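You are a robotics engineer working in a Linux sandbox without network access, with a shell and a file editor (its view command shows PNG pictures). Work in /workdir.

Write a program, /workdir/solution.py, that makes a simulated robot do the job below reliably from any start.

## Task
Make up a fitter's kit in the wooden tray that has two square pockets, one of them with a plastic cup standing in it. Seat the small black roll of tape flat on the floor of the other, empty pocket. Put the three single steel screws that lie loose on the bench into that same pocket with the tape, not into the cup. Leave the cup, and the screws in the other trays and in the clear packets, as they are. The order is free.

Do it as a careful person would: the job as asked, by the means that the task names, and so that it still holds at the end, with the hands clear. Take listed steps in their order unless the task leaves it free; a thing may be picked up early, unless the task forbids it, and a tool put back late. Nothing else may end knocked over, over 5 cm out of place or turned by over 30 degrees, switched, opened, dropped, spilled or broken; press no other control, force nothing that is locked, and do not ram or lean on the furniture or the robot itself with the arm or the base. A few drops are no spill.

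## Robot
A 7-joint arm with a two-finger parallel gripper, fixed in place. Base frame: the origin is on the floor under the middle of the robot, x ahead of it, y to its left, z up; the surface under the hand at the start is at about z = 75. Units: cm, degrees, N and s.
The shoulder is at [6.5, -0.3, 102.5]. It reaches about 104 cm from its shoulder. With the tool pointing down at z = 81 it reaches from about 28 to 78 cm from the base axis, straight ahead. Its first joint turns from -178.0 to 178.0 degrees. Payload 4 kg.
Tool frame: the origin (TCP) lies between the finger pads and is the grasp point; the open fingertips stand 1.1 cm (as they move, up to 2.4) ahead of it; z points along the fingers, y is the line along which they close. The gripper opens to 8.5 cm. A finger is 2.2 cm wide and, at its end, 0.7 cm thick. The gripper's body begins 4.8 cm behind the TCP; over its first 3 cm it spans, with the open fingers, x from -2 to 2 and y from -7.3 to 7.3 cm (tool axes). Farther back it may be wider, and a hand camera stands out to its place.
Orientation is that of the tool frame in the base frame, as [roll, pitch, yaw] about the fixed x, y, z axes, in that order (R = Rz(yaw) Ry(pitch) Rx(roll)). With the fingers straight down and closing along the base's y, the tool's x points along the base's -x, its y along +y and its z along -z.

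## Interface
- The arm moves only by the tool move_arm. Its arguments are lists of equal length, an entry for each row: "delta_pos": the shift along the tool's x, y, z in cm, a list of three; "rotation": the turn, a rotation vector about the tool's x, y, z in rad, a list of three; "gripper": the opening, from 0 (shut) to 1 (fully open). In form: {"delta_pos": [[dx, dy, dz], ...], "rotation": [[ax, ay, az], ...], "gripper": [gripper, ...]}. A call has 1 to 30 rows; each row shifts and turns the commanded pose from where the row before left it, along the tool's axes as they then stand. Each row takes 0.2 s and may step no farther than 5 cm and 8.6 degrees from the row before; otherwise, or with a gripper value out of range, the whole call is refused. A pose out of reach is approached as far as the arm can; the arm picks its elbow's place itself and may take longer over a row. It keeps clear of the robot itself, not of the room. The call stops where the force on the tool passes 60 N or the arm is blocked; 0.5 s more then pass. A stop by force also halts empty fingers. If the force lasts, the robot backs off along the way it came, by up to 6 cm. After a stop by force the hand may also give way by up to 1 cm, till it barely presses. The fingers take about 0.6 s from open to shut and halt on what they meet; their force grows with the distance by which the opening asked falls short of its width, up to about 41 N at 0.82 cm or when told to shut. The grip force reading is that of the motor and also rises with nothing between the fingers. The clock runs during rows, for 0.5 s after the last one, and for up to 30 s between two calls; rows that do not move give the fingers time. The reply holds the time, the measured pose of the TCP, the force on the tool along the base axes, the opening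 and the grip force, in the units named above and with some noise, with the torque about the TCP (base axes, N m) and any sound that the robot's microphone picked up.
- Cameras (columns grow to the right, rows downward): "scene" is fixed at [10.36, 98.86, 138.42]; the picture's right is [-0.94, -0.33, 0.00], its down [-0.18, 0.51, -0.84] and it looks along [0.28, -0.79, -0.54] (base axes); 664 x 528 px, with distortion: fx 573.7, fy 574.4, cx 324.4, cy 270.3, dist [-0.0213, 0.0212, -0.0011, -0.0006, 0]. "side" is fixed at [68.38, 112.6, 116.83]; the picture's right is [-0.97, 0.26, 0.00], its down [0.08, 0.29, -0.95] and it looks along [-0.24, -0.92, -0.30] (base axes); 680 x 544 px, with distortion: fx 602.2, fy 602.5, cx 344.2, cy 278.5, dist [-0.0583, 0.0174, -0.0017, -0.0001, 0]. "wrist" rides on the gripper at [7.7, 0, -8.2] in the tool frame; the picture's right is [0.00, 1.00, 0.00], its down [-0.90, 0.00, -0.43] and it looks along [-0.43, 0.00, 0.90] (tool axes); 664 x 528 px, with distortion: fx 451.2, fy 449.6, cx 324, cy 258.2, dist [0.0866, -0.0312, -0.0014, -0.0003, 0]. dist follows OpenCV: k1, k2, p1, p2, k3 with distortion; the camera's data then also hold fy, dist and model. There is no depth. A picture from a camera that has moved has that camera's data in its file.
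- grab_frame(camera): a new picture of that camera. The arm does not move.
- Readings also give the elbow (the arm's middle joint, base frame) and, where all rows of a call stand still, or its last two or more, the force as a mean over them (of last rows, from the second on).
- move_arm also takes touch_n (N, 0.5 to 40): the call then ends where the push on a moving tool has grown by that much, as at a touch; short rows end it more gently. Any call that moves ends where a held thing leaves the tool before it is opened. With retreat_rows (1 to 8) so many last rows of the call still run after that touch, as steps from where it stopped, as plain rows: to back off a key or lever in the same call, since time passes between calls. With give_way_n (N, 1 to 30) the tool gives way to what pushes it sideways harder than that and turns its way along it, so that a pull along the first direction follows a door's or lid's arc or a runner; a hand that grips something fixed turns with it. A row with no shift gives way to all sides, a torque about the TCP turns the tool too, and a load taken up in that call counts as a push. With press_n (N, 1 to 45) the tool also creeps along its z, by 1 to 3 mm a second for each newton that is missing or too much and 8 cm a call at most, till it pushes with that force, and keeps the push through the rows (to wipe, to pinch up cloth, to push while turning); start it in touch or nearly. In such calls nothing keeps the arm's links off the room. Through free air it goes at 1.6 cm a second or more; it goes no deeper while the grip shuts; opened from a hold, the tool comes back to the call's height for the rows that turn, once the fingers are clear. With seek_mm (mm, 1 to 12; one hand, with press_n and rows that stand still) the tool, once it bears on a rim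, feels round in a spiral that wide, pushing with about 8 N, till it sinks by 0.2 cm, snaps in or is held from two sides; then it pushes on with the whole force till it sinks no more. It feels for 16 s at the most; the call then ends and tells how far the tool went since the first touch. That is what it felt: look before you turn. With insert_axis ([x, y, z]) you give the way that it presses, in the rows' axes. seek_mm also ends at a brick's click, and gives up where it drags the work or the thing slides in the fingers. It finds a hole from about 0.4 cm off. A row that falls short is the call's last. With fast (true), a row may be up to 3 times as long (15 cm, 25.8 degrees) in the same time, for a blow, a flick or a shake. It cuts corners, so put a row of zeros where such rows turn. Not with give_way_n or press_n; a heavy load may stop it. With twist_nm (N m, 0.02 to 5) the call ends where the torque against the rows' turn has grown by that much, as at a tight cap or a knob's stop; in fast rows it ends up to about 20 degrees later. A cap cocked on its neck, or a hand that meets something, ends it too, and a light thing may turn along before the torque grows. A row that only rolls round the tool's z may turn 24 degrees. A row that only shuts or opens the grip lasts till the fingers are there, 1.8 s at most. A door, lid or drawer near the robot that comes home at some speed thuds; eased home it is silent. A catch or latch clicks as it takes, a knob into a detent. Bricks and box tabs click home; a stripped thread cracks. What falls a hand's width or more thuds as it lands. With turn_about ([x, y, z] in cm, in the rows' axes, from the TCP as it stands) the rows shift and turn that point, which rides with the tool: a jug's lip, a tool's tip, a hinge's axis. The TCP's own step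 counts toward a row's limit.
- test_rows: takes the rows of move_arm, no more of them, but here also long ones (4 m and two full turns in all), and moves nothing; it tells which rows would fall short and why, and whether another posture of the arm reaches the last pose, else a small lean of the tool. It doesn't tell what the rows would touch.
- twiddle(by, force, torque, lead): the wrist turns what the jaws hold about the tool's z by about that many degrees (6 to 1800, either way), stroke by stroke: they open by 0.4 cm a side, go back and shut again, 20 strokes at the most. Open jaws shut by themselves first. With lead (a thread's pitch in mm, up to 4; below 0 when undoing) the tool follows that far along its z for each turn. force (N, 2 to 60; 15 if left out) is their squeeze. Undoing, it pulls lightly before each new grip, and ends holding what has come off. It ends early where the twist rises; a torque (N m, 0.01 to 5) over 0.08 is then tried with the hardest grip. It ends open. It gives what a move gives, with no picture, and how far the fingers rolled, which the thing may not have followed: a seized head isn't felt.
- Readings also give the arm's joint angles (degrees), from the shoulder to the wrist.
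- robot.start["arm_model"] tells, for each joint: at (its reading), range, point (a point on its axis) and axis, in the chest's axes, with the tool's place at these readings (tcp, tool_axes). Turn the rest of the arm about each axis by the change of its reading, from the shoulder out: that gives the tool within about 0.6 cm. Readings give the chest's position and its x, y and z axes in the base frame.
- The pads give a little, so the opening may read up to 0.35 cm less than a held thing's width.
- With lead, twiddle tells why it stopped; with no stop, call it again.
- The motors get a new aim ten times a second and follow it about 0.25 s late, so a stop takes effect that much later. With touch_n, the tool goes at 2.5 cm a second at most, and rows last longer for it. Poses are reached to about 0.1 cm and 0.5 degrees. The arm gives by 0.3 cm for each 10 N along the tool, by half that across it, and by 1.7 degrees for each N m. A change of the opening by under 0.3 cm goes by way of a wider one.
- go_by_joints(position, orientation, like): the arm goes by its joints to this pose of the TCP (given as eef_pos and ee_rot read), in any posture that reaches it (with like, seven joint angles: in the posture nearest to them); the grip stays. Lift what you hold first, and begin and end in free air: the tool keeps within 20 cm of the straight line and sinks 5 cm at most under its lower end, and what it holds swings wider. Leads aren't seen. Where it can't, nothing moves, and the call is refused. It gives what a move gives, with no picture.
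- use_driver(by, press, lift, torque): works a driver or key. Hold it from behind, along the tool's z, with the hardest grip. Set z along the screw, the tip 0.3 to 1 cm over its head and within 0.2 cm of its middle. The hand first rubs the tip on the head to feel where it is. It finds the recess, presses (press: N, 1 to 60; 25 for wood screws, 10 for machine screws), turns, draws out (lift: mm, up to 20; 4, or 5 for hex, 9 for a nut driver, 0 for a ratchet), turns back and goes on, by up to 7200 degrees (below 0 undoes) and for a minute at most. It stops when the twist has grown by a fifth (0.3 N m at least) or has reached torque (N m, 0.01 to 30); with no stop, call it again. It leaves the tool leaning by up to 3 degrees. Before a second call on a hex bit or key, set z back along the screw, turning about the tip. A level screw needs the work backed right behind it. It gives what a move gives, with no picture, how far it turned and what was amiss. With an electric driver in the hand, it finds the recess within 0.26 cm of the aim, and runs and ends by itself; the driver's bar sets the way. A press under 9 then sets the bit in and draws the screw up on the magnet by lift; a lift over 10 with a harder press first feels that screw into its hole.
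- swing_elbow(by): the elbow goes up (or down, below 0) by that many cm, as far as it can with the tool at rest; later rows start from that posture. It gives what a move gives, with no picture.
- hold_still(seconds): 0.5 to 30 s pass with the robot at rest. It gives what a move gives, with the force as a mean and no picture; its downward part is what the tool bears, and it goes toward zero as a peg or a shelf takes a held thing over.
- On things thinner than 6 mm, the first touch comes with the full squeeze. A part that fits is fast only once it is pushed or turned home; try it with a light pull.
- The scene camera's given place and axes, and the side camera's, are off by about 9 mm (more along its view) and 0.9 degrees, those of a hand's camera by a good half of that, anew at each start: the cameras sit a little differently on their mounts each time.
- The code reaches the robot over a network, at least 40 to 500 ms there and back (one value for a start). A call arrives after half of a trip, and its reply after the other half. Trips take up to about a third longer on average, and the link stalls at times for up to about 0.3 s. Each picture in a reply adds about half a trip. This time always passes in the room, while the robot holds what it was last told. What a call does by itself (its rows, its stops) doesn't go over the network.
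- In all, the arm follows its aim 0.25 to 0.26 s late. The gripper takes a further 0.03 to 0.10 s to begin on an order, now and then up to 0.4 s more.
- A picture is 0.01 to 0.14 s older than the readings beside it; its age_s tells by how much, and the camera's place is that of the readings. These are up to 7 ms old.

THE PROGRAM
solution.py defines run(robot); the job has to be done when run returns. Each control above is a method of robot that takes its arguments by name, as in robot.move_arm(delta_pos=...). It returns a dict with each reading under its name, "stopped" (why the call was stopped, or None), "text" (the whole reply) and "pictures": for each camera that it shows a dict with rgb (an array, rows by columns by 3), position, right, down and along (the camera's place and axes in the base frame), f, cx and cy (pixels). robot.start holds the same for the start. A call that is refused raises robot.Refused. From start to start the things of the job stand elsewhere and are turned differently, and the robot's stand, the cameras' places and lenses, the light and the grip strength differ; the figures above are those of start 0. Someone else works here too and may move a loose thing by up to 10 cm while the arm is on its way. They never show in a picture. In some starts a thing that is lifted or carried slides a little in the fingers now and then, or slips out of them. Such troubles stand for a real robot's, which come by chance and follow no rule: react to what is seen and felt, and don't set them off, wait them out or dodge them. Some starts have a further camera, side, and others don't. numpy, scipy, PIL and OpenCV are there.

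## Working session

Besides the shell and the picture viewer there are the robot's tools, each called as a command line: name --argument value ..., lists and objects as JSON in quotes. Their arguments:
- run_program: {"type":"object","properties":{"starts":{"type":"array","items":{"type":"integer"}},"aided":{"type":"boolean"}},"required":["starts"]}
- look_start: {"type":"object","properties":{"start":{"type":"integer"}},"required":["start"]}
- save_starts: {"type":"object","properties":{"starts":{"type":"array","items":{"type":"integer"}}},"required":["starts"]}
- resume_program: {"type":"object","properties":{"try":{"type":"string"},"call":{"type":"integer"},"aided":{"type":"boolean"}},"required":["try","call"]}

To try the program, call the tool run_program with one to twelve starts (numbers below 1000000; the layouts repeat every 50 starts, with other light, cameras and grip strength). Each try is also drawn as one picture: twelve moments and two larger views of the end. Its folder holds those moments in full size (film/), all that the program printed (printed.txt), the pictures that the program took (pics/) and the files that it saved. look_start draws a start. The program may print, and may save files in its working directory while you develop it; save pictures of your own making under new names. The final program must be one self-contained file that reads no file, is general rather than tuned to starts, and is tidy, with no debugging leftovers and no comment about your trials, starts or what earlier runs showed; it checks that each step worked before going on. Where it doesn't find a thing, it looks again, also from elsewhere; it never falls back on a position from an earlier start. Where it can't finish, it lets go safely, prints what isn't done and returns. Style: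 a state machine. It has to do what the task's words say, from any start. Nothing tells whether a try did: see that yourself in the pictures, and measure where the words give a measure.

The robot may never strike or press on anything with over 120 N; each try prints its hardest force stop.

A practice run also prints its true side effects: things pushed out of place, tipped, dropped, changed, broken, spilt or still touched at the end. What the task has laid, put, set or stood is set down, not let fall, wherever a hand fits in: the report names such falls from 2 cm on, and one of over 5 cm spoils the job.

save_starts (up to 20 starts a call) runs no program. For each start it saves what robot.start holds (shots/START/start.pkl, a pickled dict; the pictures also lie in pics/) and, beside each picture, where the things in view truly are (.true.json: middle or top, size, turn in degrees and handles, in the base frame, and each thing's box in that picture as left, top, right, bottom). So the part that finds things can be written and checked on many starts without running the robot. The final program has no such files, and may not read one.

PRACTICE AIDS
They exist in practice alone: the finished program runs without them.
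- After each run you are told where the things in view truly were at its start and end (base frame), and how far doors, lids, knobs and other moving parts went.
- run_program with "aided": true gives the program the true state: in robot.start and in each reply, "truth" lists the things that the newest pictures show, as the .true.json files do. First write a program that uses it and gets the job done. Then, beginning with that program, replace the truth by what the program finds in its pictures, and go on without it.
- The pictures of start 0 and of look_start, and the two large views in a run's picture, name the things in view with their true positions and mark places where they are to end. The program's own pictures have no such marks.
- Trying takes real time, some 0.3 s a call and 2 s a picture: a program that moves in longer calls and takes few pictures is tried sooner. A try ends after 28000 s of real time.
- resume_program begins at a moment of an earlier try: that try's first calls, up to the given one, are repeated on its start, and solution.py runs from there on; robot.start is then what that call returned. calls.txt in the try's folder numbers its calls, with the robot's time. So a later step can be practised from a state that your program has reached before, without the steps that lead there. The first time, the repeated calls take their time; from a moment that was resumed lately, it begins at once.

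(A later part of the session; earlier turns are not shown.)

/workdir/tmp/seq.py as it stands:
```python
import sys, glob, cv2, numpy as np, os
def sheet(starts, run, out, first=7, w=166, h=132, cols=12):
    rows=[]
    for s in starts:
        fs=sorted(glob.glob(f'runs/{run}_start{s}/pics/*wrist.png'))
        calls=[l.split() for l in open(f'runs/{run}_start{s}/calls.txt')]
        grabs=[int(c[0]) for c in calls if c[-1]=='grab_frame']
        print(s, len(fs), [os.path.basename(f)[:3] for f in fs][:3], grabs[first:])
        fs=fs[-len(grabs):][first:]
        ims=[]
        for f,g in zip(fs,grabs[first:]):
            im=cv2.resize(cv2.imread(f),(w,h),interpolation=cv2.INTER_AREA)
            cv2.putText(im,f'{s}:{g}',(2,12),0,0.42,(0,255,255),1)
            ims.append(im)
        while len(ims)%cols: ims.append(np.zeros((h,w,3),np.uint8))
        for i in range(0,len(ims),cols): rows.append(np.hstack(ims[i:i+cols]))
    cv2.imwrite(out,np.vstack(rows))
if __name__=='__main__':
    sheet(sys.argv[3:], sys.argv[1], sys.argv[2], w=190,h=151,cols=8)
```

View /workdir/tmp/seq_a.png

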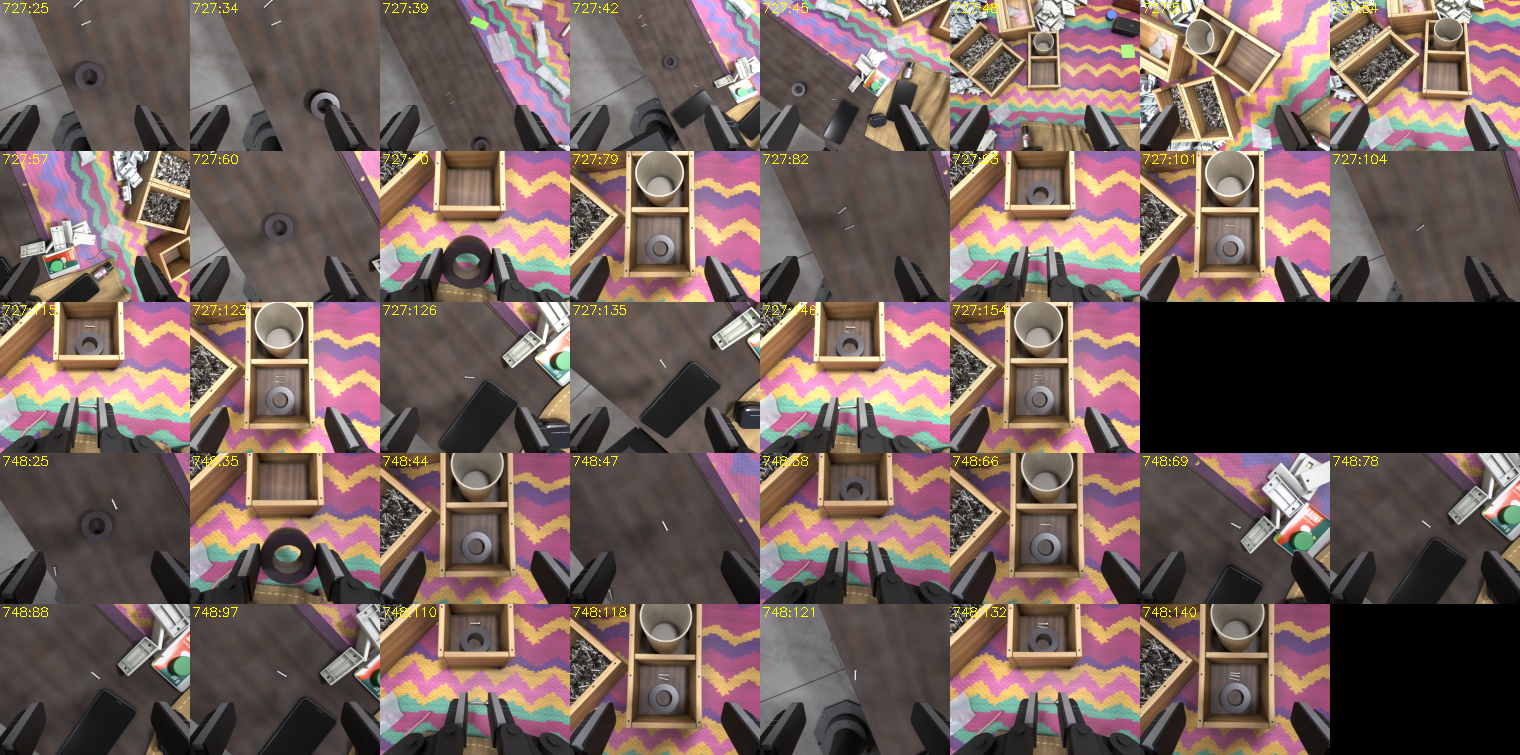

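View /workdir/tmp/seq_b.png

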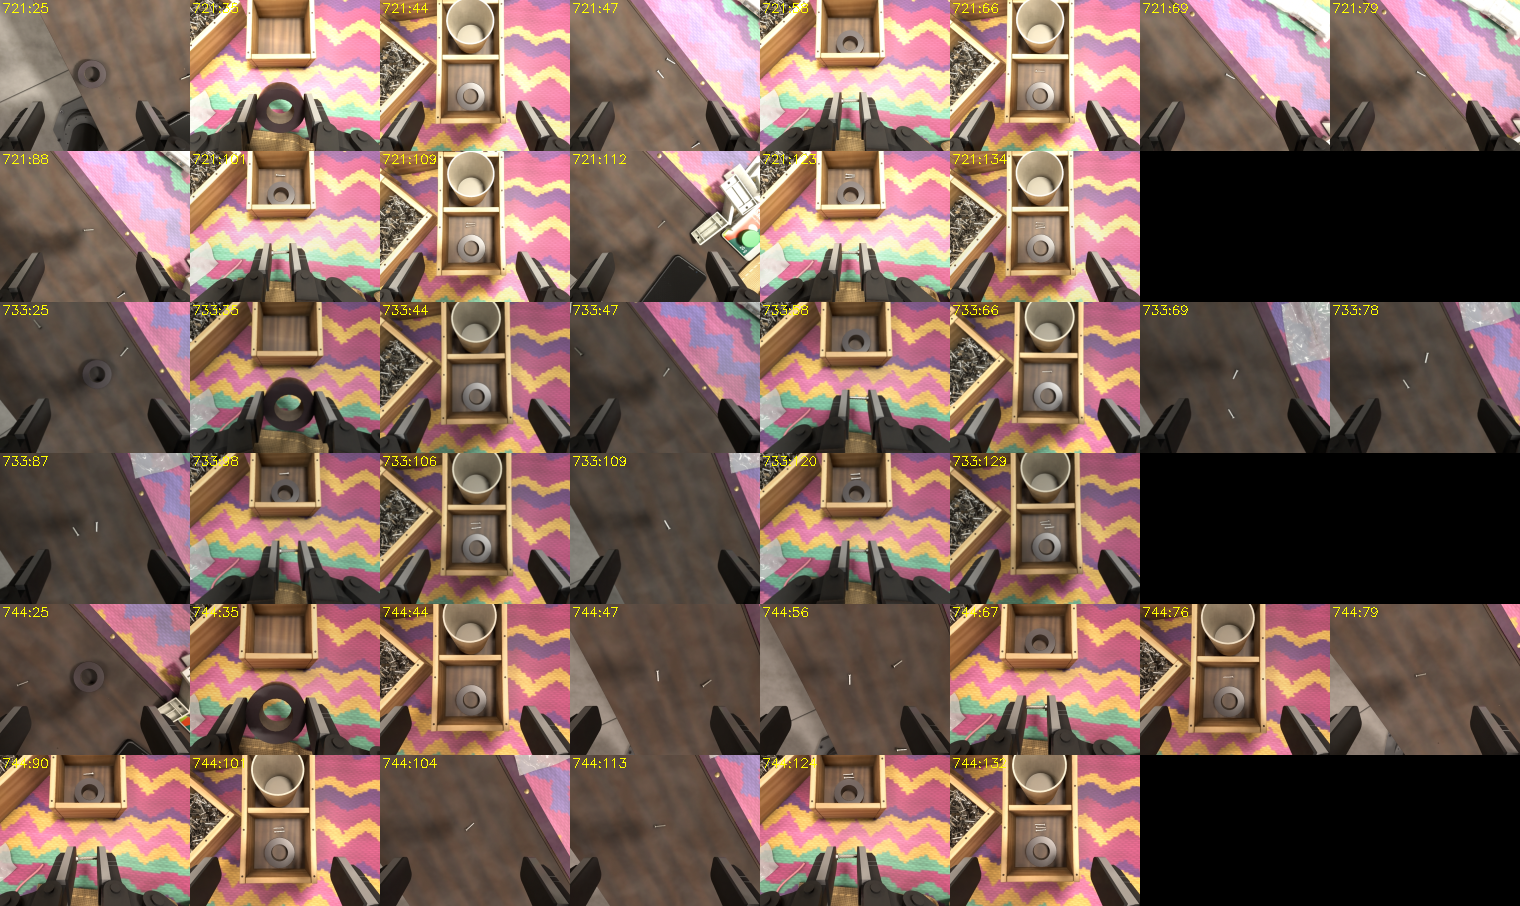

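run_program --starts '[751,758,760,763,767,769,774,778,780,786,790,795]'

```text
start 751: the program ran to its end; ended at 280 s after 134 calls; force stops 0; side effects: none; picture: runs/044_start751/film.png
truly, at the start (base frame, cm): black insulating tape middle [39.3, 55.1, 75.9], turned 117.0 degrees; screw middle [25.4, 30.6, 75.2], turned 2.0 degrees; screw middle [28.4, 34.7, 75.2], turned -29.0 degrees; screw middle [33.1, 52.9, 75.2], turned 39.0 degrees; earbud case lid middle [39.9, 13.2, 77.4], turned to -0.0 degrees (shut 0.0, open 100.0); earbud case middle [39.9, 13.3, 76.0], turned -42.0 degrees; green bottle cap middle [49.1, 21.2, 76.2], turned -90.0 degrees; blanking plate middle [45.4, 27.4, 76.8], turned 180.0 degrees; blanking plate middle [51.8, 28.5, 78.2], turned -97.0 degrees; blanking plate middle [50.6, 25.0, 76.5], turned -180.0 degrees; fennel sachet middle [50.5, 21.1, 75.4], its own corners [[46.4, 24.6, 75.4], [46.4, 17.6, 75.4], [54.5, 17.6, 75.4], [54.5, 24.6, 75.4]], 100% lying open; blanking plate middle [50.3, 27.7, 76.6], turned 37.0 degrees; black phone middle [49.9, 10.1, 75.9], turned -71.0 degrees; spare phone middle [31.4, 23.2, 75.5], turned -82.0 degrees; blanking plate middle [57.6, 26.1, 77.4], turned 152.0 degrees; blanking plate middle [54.2, 28.9, 76.4], turned -97.0 degrees
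truly, at the end (base frame, cm): black insulating tape middle [80.2, 12.6, 76.6], turned 70.0 degrees; divided wooden tray near part top [81.4, 12.8, 75.7], turned 11.0 degrees; screw middle [83.3, 13.5, 75.9], turned -95.0 degrees; screw middle [83.7, 13.4, 75.9], turned -84.0 degrees; screw middle [84.4, 13.5, 75.9], turned -78.0 degrees; divided wooden tray middle [85.7, 13.6, 77.9], turned 11.0 degrees; plastic cup middle [90.4, 14.5, 79.5], turned -91.0 degrees; screw tray middle [79.8, 27.7, 77.9], turned -29.0 degrees; oil bottle cap middle [62.4, 15.5, 76.6], turned 111.0 degrees; clear wrapper middle [66.0, 24.4, 75.6], its own corners [[62.2, 24.5, 75.6], [66.6, 20.7, 76.4], [69.8, 24.1, 75.3], [65.3, 28.0, 76.2]], 100% lying open; blanking plate middle [98.3, 17.4, 76.5], turned 32.0 degrees; small oil bottle middle [60.3, 14.6, 76.5], turned 111.0 degrees; pink string middle [62.2, 19.1, 75.4]; blanking plate middle [100.5, 10.8, 76.1], turned 149.0 degrees; blanking plate middle [100.4, 15.3, 75.5], turned 8.0 degrees; piano switch rocker middle [72.5, 34.2, 76.6], turned to -0.0 degrees (shut 0.0, open 10.0)
truly, parts that move: earbud case lid turns from 0 (shut) to 100 (open) degrees: -0 at the start, -0 to -0 on the way, -0 at the end; piano switch rocker turns from 0 (shut) to 10 (open) degrees: 0 at the start, 0 to 0 on the way, 0 at the end; piano switch rocker turns from 0 (shut) to 10 (open) degrees: 0 at the start, 0 to 0 on the way, 0 at the end; piano switch rocker turns from 0 (shut) to 10 (open) degrees: -0 at the start, -0 to -0 on the way, -0 at the end

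start 758: the program ran to its end; ended at 256 s after 120 calls; force stops 0; side effects: none; picture: runs/044_start758/film.png
truly, at the start (base frame, cm): black insulating tape middle [41.7, 61.6, 75.9], turned 139.0 degrees; divided wooden tray near part top [81.5, 17.7, 75.7], turned 11.0 degrees; screw middle [43.3, 50.8, 75.2], turned 100.0 degrees; screw middle [32.4, 70.1, 75.2], turned -72.0 degrees; screw middle [28.3, 61.7, 75.2], turned -13.0 degrees
truly, at the end (base frame, cm): black insulating tape middle [79.9, 17.6, 76.6], turned 88.0 degrees; divided wooden tray near part top [81.3, 17.8, 75.7], turned 10.0 degrees; screw middle [84.0, 18.4, 75.9], turned 99.0 degrees; screw middle [83.5, 18.4, 75.9], turned -79.0 degrees; screw middle [83.1, 18.3, 75.9], turned -90.0 degrees; divided wooden tray middle [85.5, 18.6, 77.9], turned 10.0 degrees; plastic cup middle [90.2, 19.5, 79.5], turned -91.0 degrees; screw tray middle [79.8, 32.7, 77.9], turned -29.0 degrees; oil bottle cap middle [62.4, 20.5, 76.6], turned 111.0 degrees; clear wrapper middle [66.0, 29.4, 75.6], its own corners [[62.2, 29.5, 75.6], [66.6, 25.7, 76.4], [69.8, 29.1, 75.3], [65.3, 33.0, 76.2]], 100% lying open; small oil bottle middle [60.3, 19.6, 76.5], turned 111.0 degrees; pink string middle [62.2, 24.1, 75.4]; blanking plate middle [98.3, 22.4, 76.5], turned 32.0 degrees; blanking plate middle [100.5, 15.8, 76.1], turned 149.0 degrees; blanking plate middle [100.4, 20.3, 75.5], turned 8.0 degrees; blanking plate middle [102.4, 18.2, 76.5], turned -32.0 degrees
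truly, parts that move: piano switch rocker turns from 0 (shut) to 10 (open) degrees: 0 at the start, 0 to 0 on the way, 0 at the end; earbud case lid turns from 0 (shut) to 100 (open) degrees: -0 at the start, -0 to -0 on the way, -0 at the end; piano switch rocker turns from 0 (shut) to 10 (open) degrees: 0 at the start, 0 to 0 on the way, 0 at the end; piano switch rocker turns from 0 (shut) to 10 (open) degrees: 0 at the start, 0 to 0 on the way, 0 at the end

start 760: the program ran to its end; ended at 258 s after 129 calls; force stops 0; side effects: none; picture: runs/044_start760/film.png
truly, at the start (base frame, cm): black insulating tape middle [35.2, 31.6, 75.9], turned -38.0 degrees; divided wooden tray near part top [86.5, 7.7, 75.7], turned 11.0 degrees; screw middle [44.9, 48.3, 75.2], turned 97.0 degrees; screw middle [28.7, 40.1, 75.2], turned -164.0 degrees; screw middle [34.9, 50.9, 75.2], turned -103.0 degrees; spare phone middle [36.4, 18.2, 75.5], turned -82.0 degrees
truly, at the end (base frame, cm): black insulating tape middle [84.8, 7.7, 76.6], turned -26.0 degrees; divided wooden tray near part top [86.3, 7.9, 75.7], turned 10.0 degrees; screw middle [88.3, 8.3, 75.9], turned 105.0 degrees; screw middle [88.8, 8.4, 75.9], turned 94.0 degrees; screw middle [89.6, 8.6, 75.9], turned -85.0 degrees; divided wooden tray middle [90.5, 8.7, 77.9], turned 10.0 degrees; plastic cup middle [95.2, 9.6, 79.5], turned -91.0 degrees; screw tray middle [84.8, 22.7, 77.9], turned -29.0 degrees; oil bottle cap middle [67.4, 10.5, 76.6], turned 111.0 degrees; clear wrapper middle [70.9, 19.4, 75.6], its own corners [[67.2, 19.5, 75.6], [71.6, 15.7, 76.4], [74.8, 19.1, 75.3], [70.3, 23.1, 76.2]], 100% lying open; small oil bottle middle [65.3, 9.7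, 76.5], turned 111.0 degrees; pink string middle [67.2, 14.1, 75.4]; blanking plate middle [103.3, 12.4, 76.5], turned 32.0 degrees; blanking plate middle [105.5, 5.8, 76.1], turned 149.0 degrees; blanking plate middle [105.4, 10.3, 75.5], turned 8.0 degrees; piano switch rocker middle [77.5, 29.2, 76.6], turned to -0.0 degrees (shut 0.0, open 10.0)
truly, parts that move: earbud case lid turns from 0 (shut) to 100 (open) degrees: -0 at the start, -0 to -0 on the way, -0 at the end; piano switch rocker turns from 0 (shut) to 10 (open) degrees: -0 at the start, -0 to -0 on the way, -0 at the end; piano switch rocker turns from 0 (shut) to 10 (open) degrees: 0 at the start, 0 to 0 on the way, 0 at the end; piano switch rocker turns from 0 (shut) to 10 (open) degrees: -0 at the start, -0 to -0 on the way, -0 at the end; piano switch rocker turns from 0 (shut) to 10 (open) degrees: -0 at the start, -0 to -0 on the way, -0 at the end; piano switch rocker turns from 0 (shut) to 10 (open) degrees: 0 at the start, 0 to 0 on the way, 0 at the end

start 763: the program ran to its end; ended at 228 s after 111 calls; force stops 0; side effects: none; picture: runs/044_start763/film.png
truly, at the start (base frame, cm): black insulating tape middle [34.3, 49.2, 75.9], turned 71.0 degrees; divided wooden tray near part top [81.5, 7.7, 75.7], turned 11.0 degrees; screw middle [26.3, 36.5, 75.2], turned -171.0 degrees; screw middle [30.4, 37.2, 75.2], turned 131.0 degrees; screw middle [27.7, 46.9, 75.2], turned 30.0 degrees; blanking plate middle [51.8, 23.5, 78.2], turned -97.0 degrees; blanking plate middle [45.4, 22.4, 76.8], turned 180.0 degrees; blanking plate middle [50.3, 22.7, 76.6], turned 37.0 degrees; blanking plate middle [50.6, 20.0, 76.5], turned -180.0 degrees;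 blanking plate middle [54.2, 23.9, 76.4], turned -97.0 degrees; blanking plate middle [57.6, 21.1, 77.4], turned 152.0 degrees; green bottle cap middle [49.1, 16.2, 76.2], turned -90.0 degrees; socket insert middle [57.1, 22.2, 76.0], turned 7.0 degrees; fennel sachet middle [50.5, 16.1, 75.4], its own corners [[46.4, 19.6, 75.4], [46.4, 12.6, 75.4], [54.5, 12.6, 75.4], [54.5, 19.6, 75.4]], 100% lying open; earbud case lid middle [39.9, 8.2, 77.4], turned to -0.0 degrees (shut 0.0, open 100.0); small oil bottle middle [60.3, 9.6, 76.5], turned 111.0 degrees
truly, at the end (base frame, cm): black insulating tape middle [80.2, 7.3, 76.6], turned 21.0 degrees; divided wooden tray near part top [81.5, 7.6, 75.7], turned 11.0 degrees; screw middle [83.7, 8.1, 75.9], turned 109.0 degrees; screw middle [84.3, 8.1, 75.9], turned 102.0 degrees; screw middle [83.2, 8.0, 75.9], turned -72.0 degrees; divided wooden tray middle [85.7, 8.5, 77.9], turned 11.0 degrees; plastic cup middle [90.4, 9.4, 79.5], turned -90.0 degrees; screw tray middle [79.8, 22.7, 77.9], turned -29.0 degrees; oil bottle cap middle [62.4, 10.5, 76.6], turned 111.0 degrees; clear wrapper middle [66.0, 19.4, 75.6], its own corners [[62.2, 19.5, 75.6], [66.6, 15.7, 76.4], [69.8, 19.1, 75.3], [65.3, 23.0, 76.2]], 100% lying open; blanking plate middle [98.3, 12.4, 76.5], turned 32.0 degrees; small oil bottle middle [60.3, 9.6, 76.5], turned 111.0 degrees; pink string middle [62.2, 14.1, 75.4]; blanking plate middle [100.5, 5.8, 76.1], turned 149.0 degrees; blanking plate middle [100.4, 10.3, 75.5], turned 8.0 degrees; blanking plate middle [102.4, 8.2, 76.5], turned -32.0 degrees
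truly, parts that move: earbud case lid turns from 0 (shut) to 100 (open) degrees: -0 at the start, -0 to -0 on the way, -0 at the end; piano switch rocker turns from 0 (shut) to 10 (open) degrees: 0 at the start, 0 to 0 on the way, 0 at the end; piano switch rocker turns from 0 (shut) to 10 (open) degrees: 0 at the start, 0 to 0 on the way, 0 at the end; piano switch rocker turns from 0 (shut) to 10 (open) degrees: 0 at the start, 0 to 0 on the way, 0 at the end

start 767: the program ran to its end; ended at 344 s after 171 calls; force stops 0; side effects: none; picture: runs/044_start767/film.png
truly, at the start (base frame, cm): black insulating tape middle [24.4, 50.2, 75.9], turned 132.0 degrees; divided wooden tray near part top [81.5, 12.7, 75.7], turned 11.0 degrees; screw middle [27.2, 33.7, 75.2], turned 148.0 degrees; screw middle [40.0, 69.0, 75.2], turned 146.0 degrees; screw middle [39.1, 32.9, 75.2], turned 113.0 degrees; spare phone middle [31.4, 23.2, 75.5], turned -82.0 degrees
truly, at the end (base frame, cm): black insulating tape middle [80.1, 12.7, 76.6], turned 83.0 degrees; divided wooden tray near part top [81.4, 12.9, 75.7], turned 10.0 degrees; screw middle [83.7, 13.4, 75.9], turned 107.0 degrees; screw middle [83.2, 13.2, 75.9], turned 117.0 degrees; screw middle [84.1, 13.5, 75.9], turned 99.0 degrees; divided wooden tray middle [85.7, 13.7, 77.9], turned 10.0 degrees; plastic cup middle [90.3, 14.6, 79.5], turned -91.0 degrees; screw tray middle [79.8, 27.7, 77.9], turned -29.0 degrees; oil bottle cap middle [62.4, 15.5, 76.6], turned 111.0 degrees; clear wrapper middle [66.0, 24.4, 75.6], its own corners [[62.2, 24.5, 75.6], [66.6, 20.7, 76.4], [69.8, 24.1, 75.3], [65.3, 28.0, 76.2]], 100% lying open; small oil bottle middle [60.3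, 14.6, 76.5], turned 111.0 degrees; pink string middle [62.2, 19.1, 75.4]; blanking plate middle [98.3, 17.4, 76.5], turned 32.0 degrees; blanking plate middle [100.5, 10.8, 76.1], turned 149.0 degrees; blanking plate middle [100.4, 15.3, 75.5], turned 8.0 degrees; piano switch rocker middle [72.5, 34.2, 76.6], turned to -0.0 degrees (shut 0.0, open 10.0)
truly, parts that move: piano switch rocker turns from 0 (shut) to 10 (open) degrees: 0 at the start, 0 to 0 on the way, 0 at the end; piano switch rocker turns from 0 (shut) to 10 (open) degrees: 0 at the start, 0 to 0 on the way, 0 at the end; earbud case lid turns from 0 (shut) to 100 (open) degrees: -0 at the start, -0 to -0 on the way, -0 at the end; piano switch rocker turns from 0 (shut) to 10 (open) degrees: -0 at the start, -0 to -0 on the way, -0 at the end; piano switch rocker turns from 0 (shut) to 10 (open) degrees: -0 at the start, -0 to -0 on the way, -0 at the end; piano switch rocker turns from 0 (shut) to 10 (open) degrees: 0 at the start, 0 to 0 on the way, 0 at the end

start 769: the program ran to its end; ended at 217 s after 111 calls; force stops 0; side effects: none; picture: runs/044_start769/film.png
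truly, at the start (base frame, cm): black insulating tape middle [31.9, 54.9, 75.9], turned 180.0 degrees; divided wooden tray near part top [81.5, 12.7, 75.7], turned 11.0 degrees; screw middle [36.4, 31.4, 75.2], turned -49.0 degrees; screw middle [45.8, 56.6, 75.2], turned 164.0 degrees; screw middle [43.8, 44.8, 75.2], turned 52.0 degrees; spare phone middle [31.4, 23.2, 75.5], turned -82.0 degrees; blanking plate middle [45.4, 27.4, 76.8], turned 180.0 degrees; blanking plate middle [51.8, 28.5, 78.2], turned -97.0 degrees; blanking plate middle [50.3, 27.7, 76.6], turned 37.0 degrees; earbud case lid middle [39.9, 13.2, 77.4], turned to -0.0 degrees (shut 0.0, open 100.0); blanking plate middle [50.6, 25.0, 76.5], turned -180.0 degrees; green bottle cap middle [49.1, 21.2, 76.2], turned -90.0 degrees; earbud case middle [39.9, 13.4, 76.0], turned -42.0 degrees; blanking plate middle [54.2, 28.9, 76.4], turned -96.0 degrees; fennel sachet middle [50.5, 21.1, 75.4], its own corners [[46.4, 24.6, 75.4], [46.4, 17.6, 75.4], [54.5, 17.6, 75.4], [54.5, 24.6, 75.4]], 100% lying open; blanking plate middle [57.6, 26.1, 77.4], turned 152.0 degrees
truly, at the end (base frame, cm): black insulating tape middle [80.2, 12.4, 76.6], turned 119.0 degrees; divided wooden tray near part top [81.5, 12.7, 75.7], turned 11.0 degrees; screw middle [83.4, 13.1, 75.9], turned -79.0 degrees; screw middle [84.0, 13.1, 75.9], turned 112.0 degrees; screw middle [84.6, 13.2, 75.9], turned 102.0 degrees; divided wooden tray middle [85.8, 13.5, 77.9], turned 11.0 degrees; plastic cup middle [90.4, 14.5, 79.5], turned -90.0 degrees; screw tray middle [79.8, 27.7, 77.9], turned -29.0 degrees; oil bottle cap middle [62.4, 15.5, 76.6], turned 111.0 degrees; clear wrapper middle [65.9, 24.4, 75.6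], its own corners [[62.2, 24.5, 75.6], [66.6, 20.7, 76.4], [69.8, 24.1, 75.3], [65.3, 28.1, 76.2]], 100% lying open; blanking plate middle [98.3, 17.4, 76.5], turned 32.0 degrees; small oil bottle middle [60.3, 14.7, 76.5], turned 111.0 degrees; pink string middle [62.2, 19.1, 75.4]; blanking plate middle [100.5, 10.8, 76.1], turned 149.0 degrees; blanking plate middle [100.4, 15.3, 75.5], turned 8.0 degrees; blanking plate middle [102.4, 13.2, 76.5], turned -32.0 degrees
truly, parts that move: earbud case lid turns from 0 (shut) to 100 (open) degrees: -0 at the start, -0 to -0 on the way, -0 at the end; piano switch rocker turns from 0 (shut) to 10 (open) degrees: 0 at the start, 0 to 0 on the way, 0 at the end; piano switch rocker turns from 0 (shut) to 10 (open) degrees: 0 at the start, 0 to 0 on the way, 0 at the end; piano switch rocker turns from 0 (shut) to 10 (open) degrees: 0 at the start, 0 to 0 on the way, 0 at the end

start 774: the program ran to its end; ended at 253 s after 111 calls; force stops 0; side effects: none; picture: runs/044_start774/film.png
truly, at the start (base frame, cm): black insulating tape middle [36.5, 30.7, 75.9], turned 35.0 degrees; screw middle [44.2, 55.6, 75.2], turned -110.0 degrees; screw middle [27.6, 29.0, 75.2], turned -152.0 degrees; screw middle [28.3, 37.9, 75.2], turned -23.0 degrees; spare phone middle [31.4, 18.2, 75.5], turned -82.0 degrees; blanking plate middle [45.4, 22.4, 76.8], turned 180.0 degrees
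truly, at the end (base frame, cm): black insulating tape middle [80.2, 7.3, 76.6], turned 2.0 degrees; divided wooden tray near part top [81.5, 7.7, 75.7], turned 11.0 degrees; screw middle [84.2, 8.3, 75.9], turned -80.0 degrees; screw middle [84.8, 8.3, 75.9], turned 91.0 degrees; screw middle [83.3, 8.0, 75.9], turned -93.0 degrees; divided wooden tray middle [85.8, 8.5, 77.9], turned 11.0 degrees; plastic cup middle [90.4, 9.4, 79.5], turned -90.0 degrees; screw tray middle [79.8, 22.7, 77.9], turned -29.0 degrees; oil bottle cap middle [62.4, 10.5, 76.6], turned 111.0 degrees; clear wrapper middle [66.0, 19.4, 75.6], its own corners [[62.2, 19.5, 75.6], [66.6, 15.7, 76.4], [69.8, 19.1, 75.3], [65.3, 23.0, 76.2]], 100% lying open; blanking plate middle [98.3, 12.4, 76.5], turned 32.0 degrees; small oil bottle middle [60.3, 9.6, 76.5], turned 111.0 degrees; pink string middle [62.2, 14.1, 75.4]; blanking plate middle [100.5, 5.8, 76.1], turned 149.0 degrees; blanking plate middle [100.4, 10.3, 75.5], turned 8.0 degrees; piano switch rocker middle [72.5, 29.2, 76.6], turned to -0.0 degrees (shut 0.0, open 10.0)
truly, parts that move: piano switch rocker turns from 0 (shut) to 10 (open) degrees: 0 at the start, 0 to 0 on the way, 0 at the end; piano switch rocker turns from 0 (shut) to 10 (open) degrees: 0 at the start, 0 to 0 on the way, 0 at the end; earbud case lid turns from 0 (shut) to 100 (open) degrees: -0 at the start, -0 to -0 on the way, -0 at the end; piano switch rocker turns from 0 (shut) to 10 (open) degrees: -0 at the start, -0 to -0 on the way, -0 at the end; piano switch rocker turns from 0 (shut) to 10 (open) degrees: -0 at the start, -0 to -0 on the way, -0 at the end

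start 778: the program ran to its end; ended at 217 s after 111 calls; force stops 0; side effects: none; picture: runs/044_start778/film.png
truly, at the start (base frame, cm): black insulating tape middle [33.8, 32.8, 75.9], turned 165.0 degrees; divided wooden tray near part top [81.5, 12.7, 75.7], turned 11.0 degrees; screw middle [45.0, 52.0, 75.2], turned -52.0 degrees; screw middle [34.6, 37.5, 75.2], turned 156.0 degrees; screw middle [37.5, 41.9, 75.2], turned 113.0 degrees; jute sacking middle [52.4, -9.4, 76.0], its own corners [[32.2, 13.5, 75.3], [41.9, -39.6, 75.2], [74.9, -33.6, 75.4], [64.6, 17.4, 75.4]], 70% lying open; black phone middle [49.9, 10.1, 75.9], turned -71.0 degrees; earbud case lid middle [39.9, 13.2, 77.4], turned to -0.0 degrees (shut 0.0, open 100.0); earbud case middle [39.9, 13.4, 76.0], turned -42.0 degrees; small oil bottle middle [60.3, 14.7, 76.5], turned 111.0 degrees; oil bottle cap middle [62.4, 15.5, 76.6], turned 111.0 degrees; green bottle cap middle [49.1, 21.2, 76.2], turned -90.0 degrees
truly, at the end (base frame, cm): black insulating tape middle [80.0, 12.8, 76.6], turned 119.0 degrees; divided wooden tray near part top [81.4, 12.9, 75.7], turned 10.0 degrees; screw middle [84.1, 13.5, 75.9], turned -78.0 degrees; screw middle [83.6, 13.4, 75.9], turned 102.0 degrees; screw middle [83.1, 13.2, 75.9], turned 111.0 degrees; divided wooden tray middle [85.7, 13.7, 77.9], turned 10.0 degrees; plastic cup middle [90.4, 14.6, 79.5], turned -91.0 degrees; screw tray middle [79.8, 27.7, 77.9], turned -29.0 degrees; oil bottle cap middle [62.4, 15.5, 76.6], turned 111.0 degrees; clear wrapper middle [65.9, 24.4, 75.6], its own corners [[62.2, 24.5, 75.6], [66.6, 20.7, 76.4], [69.8, 24.1, 75.3], [65.3, 28.1, 76.2]], 100% lying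 open; blanking plate middle [98.3, 17.4, 76.5], turned 32.0 degrees; pink string middle [62.2, 19.1, 75.4]; small oil bottle middle [60.3, 14.7, 76.5], turned 111.0 degrees; blanking plate middle [100.5, 10.8, 76.1], turned 149.0 degrees; blanking plate middle [100.4, 15.3, 75.5], turned 8.0 degrees; piano switch rocker middle [72.5, 34.2, 76.6], turned to -0.0 degrees (shut 0.0, open 10.0)
truly, parts that move: earbud case lid turns from 0 (shut) to 100 (open) degrees: -0 at the start, -0 to -0 on the way, -0 at the end; piano switch rocker turns from 0 (shut) to 10 (open) degrees: 0 at the start, 0 to 0 on the way, -0 at the end

start 780: the program ran to its end; ended at 318 s after 149 calls; force stops 0; side effects: none; picture: runs/044_start780/film.png
truly, at the start (base frame, cm): black insulating tape middle [43.7, 42.2, 75.9], turned 74.0 degrees; divided wooden tray near part top [86.5, 12.7, 75.7], turned 11.0 degrees; screw middle [39.1, 51.6, 75.2], turned 95.0 degrees; screw middle [38.4, 72.6, 75.2], turned -162.0 degrees; screw middle [29.3, 49.1, 75.2], turned -107.0 degrees; spare phone middle [36.4, 23.2, 75.5], turned -82.0 degrees; blanking plate middle [50.4, 27.4, 76.8], turned 180.0 degrees; earbud case lid middle [44.9, 13.2, 77.4], turned to -0.0 degrees (shut 0.0, open 100.0); blanking plate middle [56.8, 28.5, 78.2], turned -97.0 degrees; blanking plate middle [55.3, 27.7, 76.6], turned 37.0 degrees; earbud case middle [44.9, 13.3, 76.0], turned -42.0 degrees; blanking plate middle [55.6, 25.0, 76.5], turned -180.0 degrees; green bottle cap middle [54.1, 21.2, 76.2], turned -90.0 degrees; fennel sachet middle [55.5, 21.1, 75.4], its own corners [[51.4, 24.6, 75.4], [51.4, 17.6, 75.4], [59.5, 17.6, 75.4], [59.5, 24.6, 75.4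]], 100% lying open; blanking plate middle [59.2, 28.9, 76.4], turned -97.0 degrees; blanking plate middle [62.6, 26.1, 77.4], turned 152.0 degrees
truly, at the end (base frame, cm): black insulating tape middle [85.0, 12.6, 76.6], turned 83.0 degrees; divided wooden tray near part top [86.4, 12.8, 75.7], turned 11.0 degrees; screw middle [88.9, 13.2, 75.9], turned 99.0 degrees; screw middle [89.5, 13.4, 75.9], turned 94.0 degrees; screw middle [88.0, 13.3, 75.9], turned -90.0 degrees; divided wooden tray middle [90.7, 13.6, 77.9], turned 11.0 degrees; plastic cup middle [95.3, 14.5, 79.5], turned -91.0 degrees; screw tray middle [84.8, 27.7, 77.9], turned -29.0 degrees; oil bottle cap middle [67.4, 15.5, 76.6], turned 111.0 degrees; clear wrapper middle [71.0, 24.4, 75.6], its own corners [[67.2, 24.5, 75.6], [71.6, 20.7, 76.4], [74.8, 24.1, 75.3], [70.3, 28.0, 76.2]], 100% lying open; blanking plate middle [103.3, 17.4, 76.5], turned 32.0 degrees; small oil bottle middle [65.3, 14.6, 76.5], turned 111.0 degrees; pink string middle [67.2, 19.1, 75.4]; blanking plate middle [105.5, 10.8, 76.1], turned 149.0 degrees; blanking plate middle [105.4, 15.3, 75.5], turned 8.0 degrees; piano switch rocker middle [77.5, 34.2, 76.6], turned to -0.0 degrees (shut 0.0, open 10.0)
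truly, parts that move: earbud case lid turns from 0 (shut) to 100 (open) degrees: -0 at the start, -0 to -0 on the way, -0 at the end; piano switch rocker turns from 0 (shut) to 10 (open) degrees: -0 at the start, -0 to -0 on the way, -0 at the end; piano switch rocker turns from 0 (shut) to 10 (open) degrees: 0 at the start, 0 to 0 on the way, 0 at the end; piano switch rocker turns from 0 (shut) to 10 (open) degrees: 0 at the start, 0 to 0 on the way, 0 at the end; piano switch rocker turns from 0 (shut) to 10 (open) degrees: 0 at the start, 0 to 0 on the way, 0 at the end

start 786: the program ran to its end; ended at 264 s after 138 calls; force stops 0; side effects: none; picture: runs/044_start786/film.png
truly, at the start (base frame, cm): black insulating tape middle [37.6, 39.6, 75.9], turned 50.0 degrees; screw middle [30.8, 41.8, 75.2], turned -84.0 degrees; screw middle [43.1, 44.1, 75.2], turned -86.0 degrees; screw middle [34.9, 48.8, 75.2], turned 31.0 degrees; earbud case lid middle [44.9, 18.2, 77.4], turned to -0.0 degrees (shut 0.0, open 100.0); green bottle cap middle [54.1, 26.2, 76.2], turned -90.0 degrees; blanking plate middle [50.4, 32.4, 76.8], turned 180.0 degrees; blanking plate middle [56.8, 33.5, 78.2], turned -97.0 degrees; blanking plate middle [55.6, 30.0, 76.5], turned -180.0 degrees; earbud case middle [44.9, 18.3, 76.0], turned -42.0 degrees; blanking plate middle [55.3, 32.7, 76.6], turned 37.0 degrees; fennel sachet middle [55.5, 26.1, 75.4], its own corners [[51.4, 29.6, 75.4], [51.4, 22.6, 75.4], [59.5, 22.6, 75.4], [59.5, 29.6, 75.4]], 100% lying open; black phone middle [54.9, 15.1, 75.9], turned -71.0 degrees; blanking plate middle [62.6, 31.1, 77.4], turned 152.0 degrees; blanking plate middle [59.2, 33.9, 76.4], turned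 -97.0 degrees; spare phone middle [36.4, 28.2, 75.5], turned -82.0 degrees
truly, at the end (base frame, cm): black insulating tape middle [84.9, 17.1, 76.6], turned 11.0 degrees; divided wooden tray near part top [86.4, 17.5, 75.7], turned 11.0 degrees; screw middle [89.3, 18.1, 75.9], turned -77.0 degrees; screw middle [88.7, 18.1, 75.9], turned -82.0 degrees; screw middle [88.0, 18.0, 75.9], turned -90.0 degrees; divided wooden tray middle [90.7, 18.4, 77.9], turned 11.0 degrees; plastic cup middle [95.3, 19.3, 79.5], turned -90.0 degrees; screw tray middle [84.8, 32.7, 77.9], turned -29.0 degrees; oil bottle cap middle [67.4, 20.5, 76.6], turned 111.0 degrees; clear wrapper middle [71.0, 29.4, 75.6], its own corners [[67.2, 29.5, 75.6], [71.6, 25.7, 76.4], [74.8, 29.1, 75.3], [70.3, 33.0, 76.2]], 100% lying open; small oil bottle middle [65.3, 19.6, 76.5], turned 111.0 degrees; pink string middle [67.2, 24.1, 75.4]; blanking plate middle [103.3, 22.4, 76.5], turned 32.0 degrees; blanking plate middle [105.5, 15.8, 76.1], turned 149.0 degrees; blanking plate middle [105.4, 20.3, 75.5], turned 8.0 degrees; piano switch middle [76.5, 39.3, 76.4], turned -94.0 degrees
truly, parts that move: earbud case lid turns from 0 (shut) to 100 (open) degrees: -0 at the start, -0 to -0 on the way, -0 at the end; piano switch rocker turns from 0 (shut) to 10 (open) degrees: 0 at the start, 0 to 0 on the way, 0 at the end

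start 790: the program ran to its end; ended at 250 s after 123 calls; force stops 0; side effects: none; picture: runs/044_start790/film.png
truly, at the start (base frame, cm): black insulating tape middle [49.8, 53.3, 75.9], turned 61.0 degrees; screw middle [35.0, 44.7, 75.2], turned -44.0 degrees; screw middle [37.1, 63.8, 75.2], turned -105.0 degrees; screw middle [28.5, 46.3, 75.2], turned 149.0 degrees; spare phone middle [36.4, 23.2, 75.5], turned -82.0 degrees; blanking plate middle [50.4, 27.4, 76.8], turned 180.0 degrees; earbud case lid middle [44.9, 13.2, 77.4], turned to -0.0 degrees (shut 0.0, open 100.0); blanking plate middle [56.8, 28.5, 78.2], turned -97.0 degrees; blanking plate middle [55.3, 27.7, 76.6], turned 37.0 degrees; earbud case middle [44.9, 13.3, 76.0], turned -42.0 degrees; blanking plate middle [55.6, 25.0, 76.5], turned -180.0 degrees; green bottle cap middle [54.1, 21.2, 76.2], turned -90.0 degrees; fennel sachet middle [55.5, 21.1, 75.4], its own corners [[51.4, 24.6, 75.4], [51.4, 17.6, 75.4], [59.5, 17.6, 75.4], [59.5, 24.6, 75.4]], 100% lying open; blanking plate middle [59.2, 28.9, 76.4], turned -97.0 degrees; blanking plate middle [62.6, 26.1, 77.4], turned 152.0 degrees
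truly, at the end (base frame, cm): black insulating tape middle [84.9, 12.7, 76.6], turned 20.0 degrees; divided wooden tray near part top [86.3, 12.8, 75.7], turned 11.0 degrees; screw middle [88.3, 13.2, 75.9], turned -91.0 degrees; screw middle [89.4, 13.5, 75.9], turned -76.0 degrees; screw middle [88.9, 13.2, 75.9], turned 94.0 degrees; divided wooden tray middle [90.6, 13.6, 77.9], turned 11.0 degrees; plastic cup middle [95.3, 14.5, 79.5], turned -91.0 degrees; screw tray middle [84.8, 27.7, 77.9], turned -29.0 degrees; oil bottle cap middle [67.4, 15.5, 76.6], turned 111.0 degrees; clear wrapper middle [71.0, 24.4, 75.6], its own corners [[67.2, 24.5, 75.6], [71.6, 20.7, 76.4], [74.8, 24.1, 75.3], [70.3, 28.0, 76.2]], 100% lying open; small oil bottle middle [65.3, 14.6, 76.5], turned 111.0 degrees; blanking plate middle [103.3, 17.4, 76.5], turned 32.0 degrees; pink string middle [67.2, 19.1, 75.4]; blanking plate middle [105.5, 10.8, 76.1], turned 149.0 degrees; blanking plate middle [105.4, 15.3, 75.5], turned 8.0 degrees; piano switch rocker middle [77.5, 34.2, 76.6], turned to -0.0 degrees (shut 0.0, open 10.0)
truly, parts that move: earbud case lid turns from 0 (shut) to 100 (open) degrees: -0 at the start, -0 to -0 on the way, -0 at the end; piano switch rocker turns from 0 (shut) to 10 (open) degrees: -0 at the start, -0 to -0 on the way, -0 at the end; piano switch rocker turns from 0 (shut) to 10 (open) degrees: 0 at the start, 0 to 0 on the way, 0 at the end; piano switch rocker turns from 0 (shut) to 10 (open) degrees: 0 at the start, 0 to 0 on the way, 0 at the end; piano switch rocker turns from 0 (shut) to 10 (open) degrees: 0 at the start, 0 to 0 on the way, 0 at the end

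start 795: the program ran to its end; ended at 220 s after 111 calls; force stops 0; side effects: none; picture: runs/044_start795/film.png
truly, at the start (base frame, cm): black insulating tape middle [27.8, 52.0, 75.9], turned 66.0 degrees; screw middle [32.7, 57.5, 75.2], turned 116.0 degrees; screw middle [41.4, 59.0, 75.2], turned -79.0 degrees; screw middle [35.2, 39.0, 75.2], turned -122.0 degrees; blanking plate middle [45.4, 32.4, 76.8], turned 180.0 degrees; blanking plate middle [51.8, 33.5, 78.2], turned -97.0 degrees; earbud case lid middle [39.9, 18.2, 77.4], turned to -0.0 degrees (shut 0.0, open 100.0); blanking plate middle [50.6, 30.0, 76.5], turned -180.0 degrees; green bottle cap middle [49.1, 26.2, 76.2], turned -90.0 degrees; blanking plate middle [50.3, 32.7, 76.6], turned 37.0 degrees; spare phone middle [31.4, 28.2, 75.5], turned -82.0 degrees; earbud case middle [39.9, 18.3, 76.0], turned -42.0 degrees; fennel sachet middle [50.5, 26.1, 75.4], its own corners [[46.4, 29.6, 75.4], [46.4, 22.6, 75.4], [54.5, 22.6, 75.4], [54.5, 29.6, 75.4]], 100% lying open; blanking plate middle [54.2, 33.9, 76.4], turned -97.0 degrees; blanking plate middle [57.6, 31.1, 77.4], turned 152.0 degrees; socket insert middle [57.1, 32.2, 76.0], turned 7.0 degrees
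truly, at the end (base frame, cm): black insulating tape middle [80.0, 17.8, 76.6], turned 10.0 degrees; divided wooden tray near part top [81.3, 18.0, 75.7], turned 10.0 degrees; screw middle [83.7, 18.5, 75.9], turned 92.0 degrees; screw middle [84.2, 18.7, 75.9], turned -83.0 degrees; screw middle [83.2, 18.5, 75.9], turned -93.0 degrees; divided wooden tray middle [85.6, 18.8, 77.9], turned 10.0 degrees; plastic cup middle [90.3, 19.6, 79.5], turned -91.0 degrees; screw tray middle [79.8, 32.7, 77.9], turned -29.0 degrees; oil bottle cap middle [62.4, 20.5, 76.6], turned 111.0 degrees; clear wrapper middle [66.0, 29.4, 75.6], its own corners [[62.2, 29.5, 75.6], [66.6, 25.7, 76.4], [69.8, 29.1, 75.3], [65.3, 33.0, 76.2]], 100% lying open; blanking plate middle [98.3, 22.4, 76.5], turned 32.0 degrees; small oil bottle middle [60.3, 19.6, 76.5], turned 111.0 degrees; pink string middle [62.2, 24.1, 75.4]; blanking plate middle [100.5, 15.8, 76.1], turned 149.0 degrees; blanking plate middle [100.4, 20.3, 75.5], turned 8.0 degrees; piano switch rocker middle [72.5, 39.2, 76.6], turned to -0.0 degrees (shut 0.0, open 10.0)
truly, parts that move: earbud case lid turns from 0 (shut) to 100 (open) degrees: -0 at the start, -0 to -0 on the way, -0 at the end; piano switch rocker turns from 0 (shut) to 10 (open) degrees: 0 at the start, 0 to 0 on the way, -0 at the end
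```

```bash
cd /workdir; for d in runs/044_*; do echo "$d joints=$(grep -c go_by_joints $d/calls.txt) frames=$(grep -c grab_frame $d/calls.txt) holds=$(grep -c hold_still $d/calls.txt) printed='$(cat $d/printed.txt)'"; done; for d in runs/043_*; do echo "$d frames=$(grep -c grab_frame $d/calls.txt) holds=$(grep -c hold_still $d/calls.txt)"; done; python tmp/seq.py 044 tmp/seq_c.png 751 767 780; python tmp/seq.py 044 tmp/seq_d.png 758 760 786 790;  python tmp/seq.py 043 tmp/seq_e.png 702 712 741; for d in runs/043_* runs/044_*; do md5sum < $d/solution.py; done | sort | uniq -c; md5sum solution.py
```

```text
runs/044_start751 joints=2 frames=26 holds=27 printed=''
runs/044_start758 joints=1 frames=20 holds=21 printed=''
runs/044_start760 joints=1 frames=21 holds=28 printed=''
runs/044_start763 joints=1 frames=19 holds=20 printed=''
runs/044_start767 joints=2 frames=31 holds=32 printed=''
runs/044_start769 joints=1 frames=19 holds=20 printed=''
runs/044_start774 joints=1 frames=19 holds=20 printed=''
runs/044_start778 joints=1 frames=19 holds=20 printed=''
runs/044_start780 joints=1 frames=23 holds=33 printed=''
runs/044_start786 joints=1 frames=21 holds=28 printed=''
runs/044_start790 joints=1 frames=20 holds=24 printed=''
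runs/044_start795 joints=1 frames=19 holds=20 printed=''
runs/043_start702 frames=25 holds=37
runs/043_start706 frames=19 holds=21
runs/043_start712 frames=20 holds=21
runs/043_start715 frames=19 holds=20
runs/043_start721 frames=21 holds=25
runs/043_start727 frames=29 holds=30
runs/043_start733 frames=21 holds=23
runs/043_start739 frames=19 holds=20
runs/043_start741 frames=20 holds=21
runs/043_start744 frames=21 holds=26
runs/043_start747 frames=19 holds=20
runs/043_start748 frames=22 holds=23
751 27 ['000', '005', '009'] [25, 35, 44, 47, 58, 66, 69, 80, 88, 93, 96, 99, 102, 105, 108, 111, 114, 125, 133]
767 32 ['000', '005', '009'] [25, 36, 41, 44, 47, 50, 53, 56, 59, 62, 73, 76, 86, 95, 98, 109, 117, 120, 129, 140, 148, 151, 162, 170]
780 24 ['000', '005', '009'] [25, 33, 36, 46, 55, 58, 67, 76, 87, 98, 101, 112, 123, 126, 137, 148]
758 21 ['000', '005', '009'] [25, 35, 44, 47, 58, 66, 69, 80, 88, 91, 100, 111, 119]
760 22 ['000', '005', '009'] [25, 34, 37, 47, 56, 59, 70, 78, 81, 92, 103, 106, 117, 128]
786 22 ['000', '005', '009'] [25, 35, 44, 47, 58, 69, 72, 82, 91, 104, 112, 115, 126, 137]
790 21 ['000', '005', '009'] [25, 35, 44, 47, 56, 67, 75, 78, 89, 100, 103, 114, 122]
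702 26 ['000', '005', '009'] [25, 34, 37, 47, 56, 59, 68, 78, 87, 98, 110, 113, 124, 136, 139, 148, 159, 170]
712 21 ['000', '005', '009'] [25, 35, 44, 47, 58, 66, 69, 80, 88, 91, 100, 111, 119]
741 21 ['000', '005', '009'] [25, 35, 44, 47, 56, 67, 75, 78, 89, 97, 100, 111, 119]
     24 e75b0262db9de1b0c042c6785166b512  -
e75b0262db9de1b0c042c6785166b512  solution.py
```

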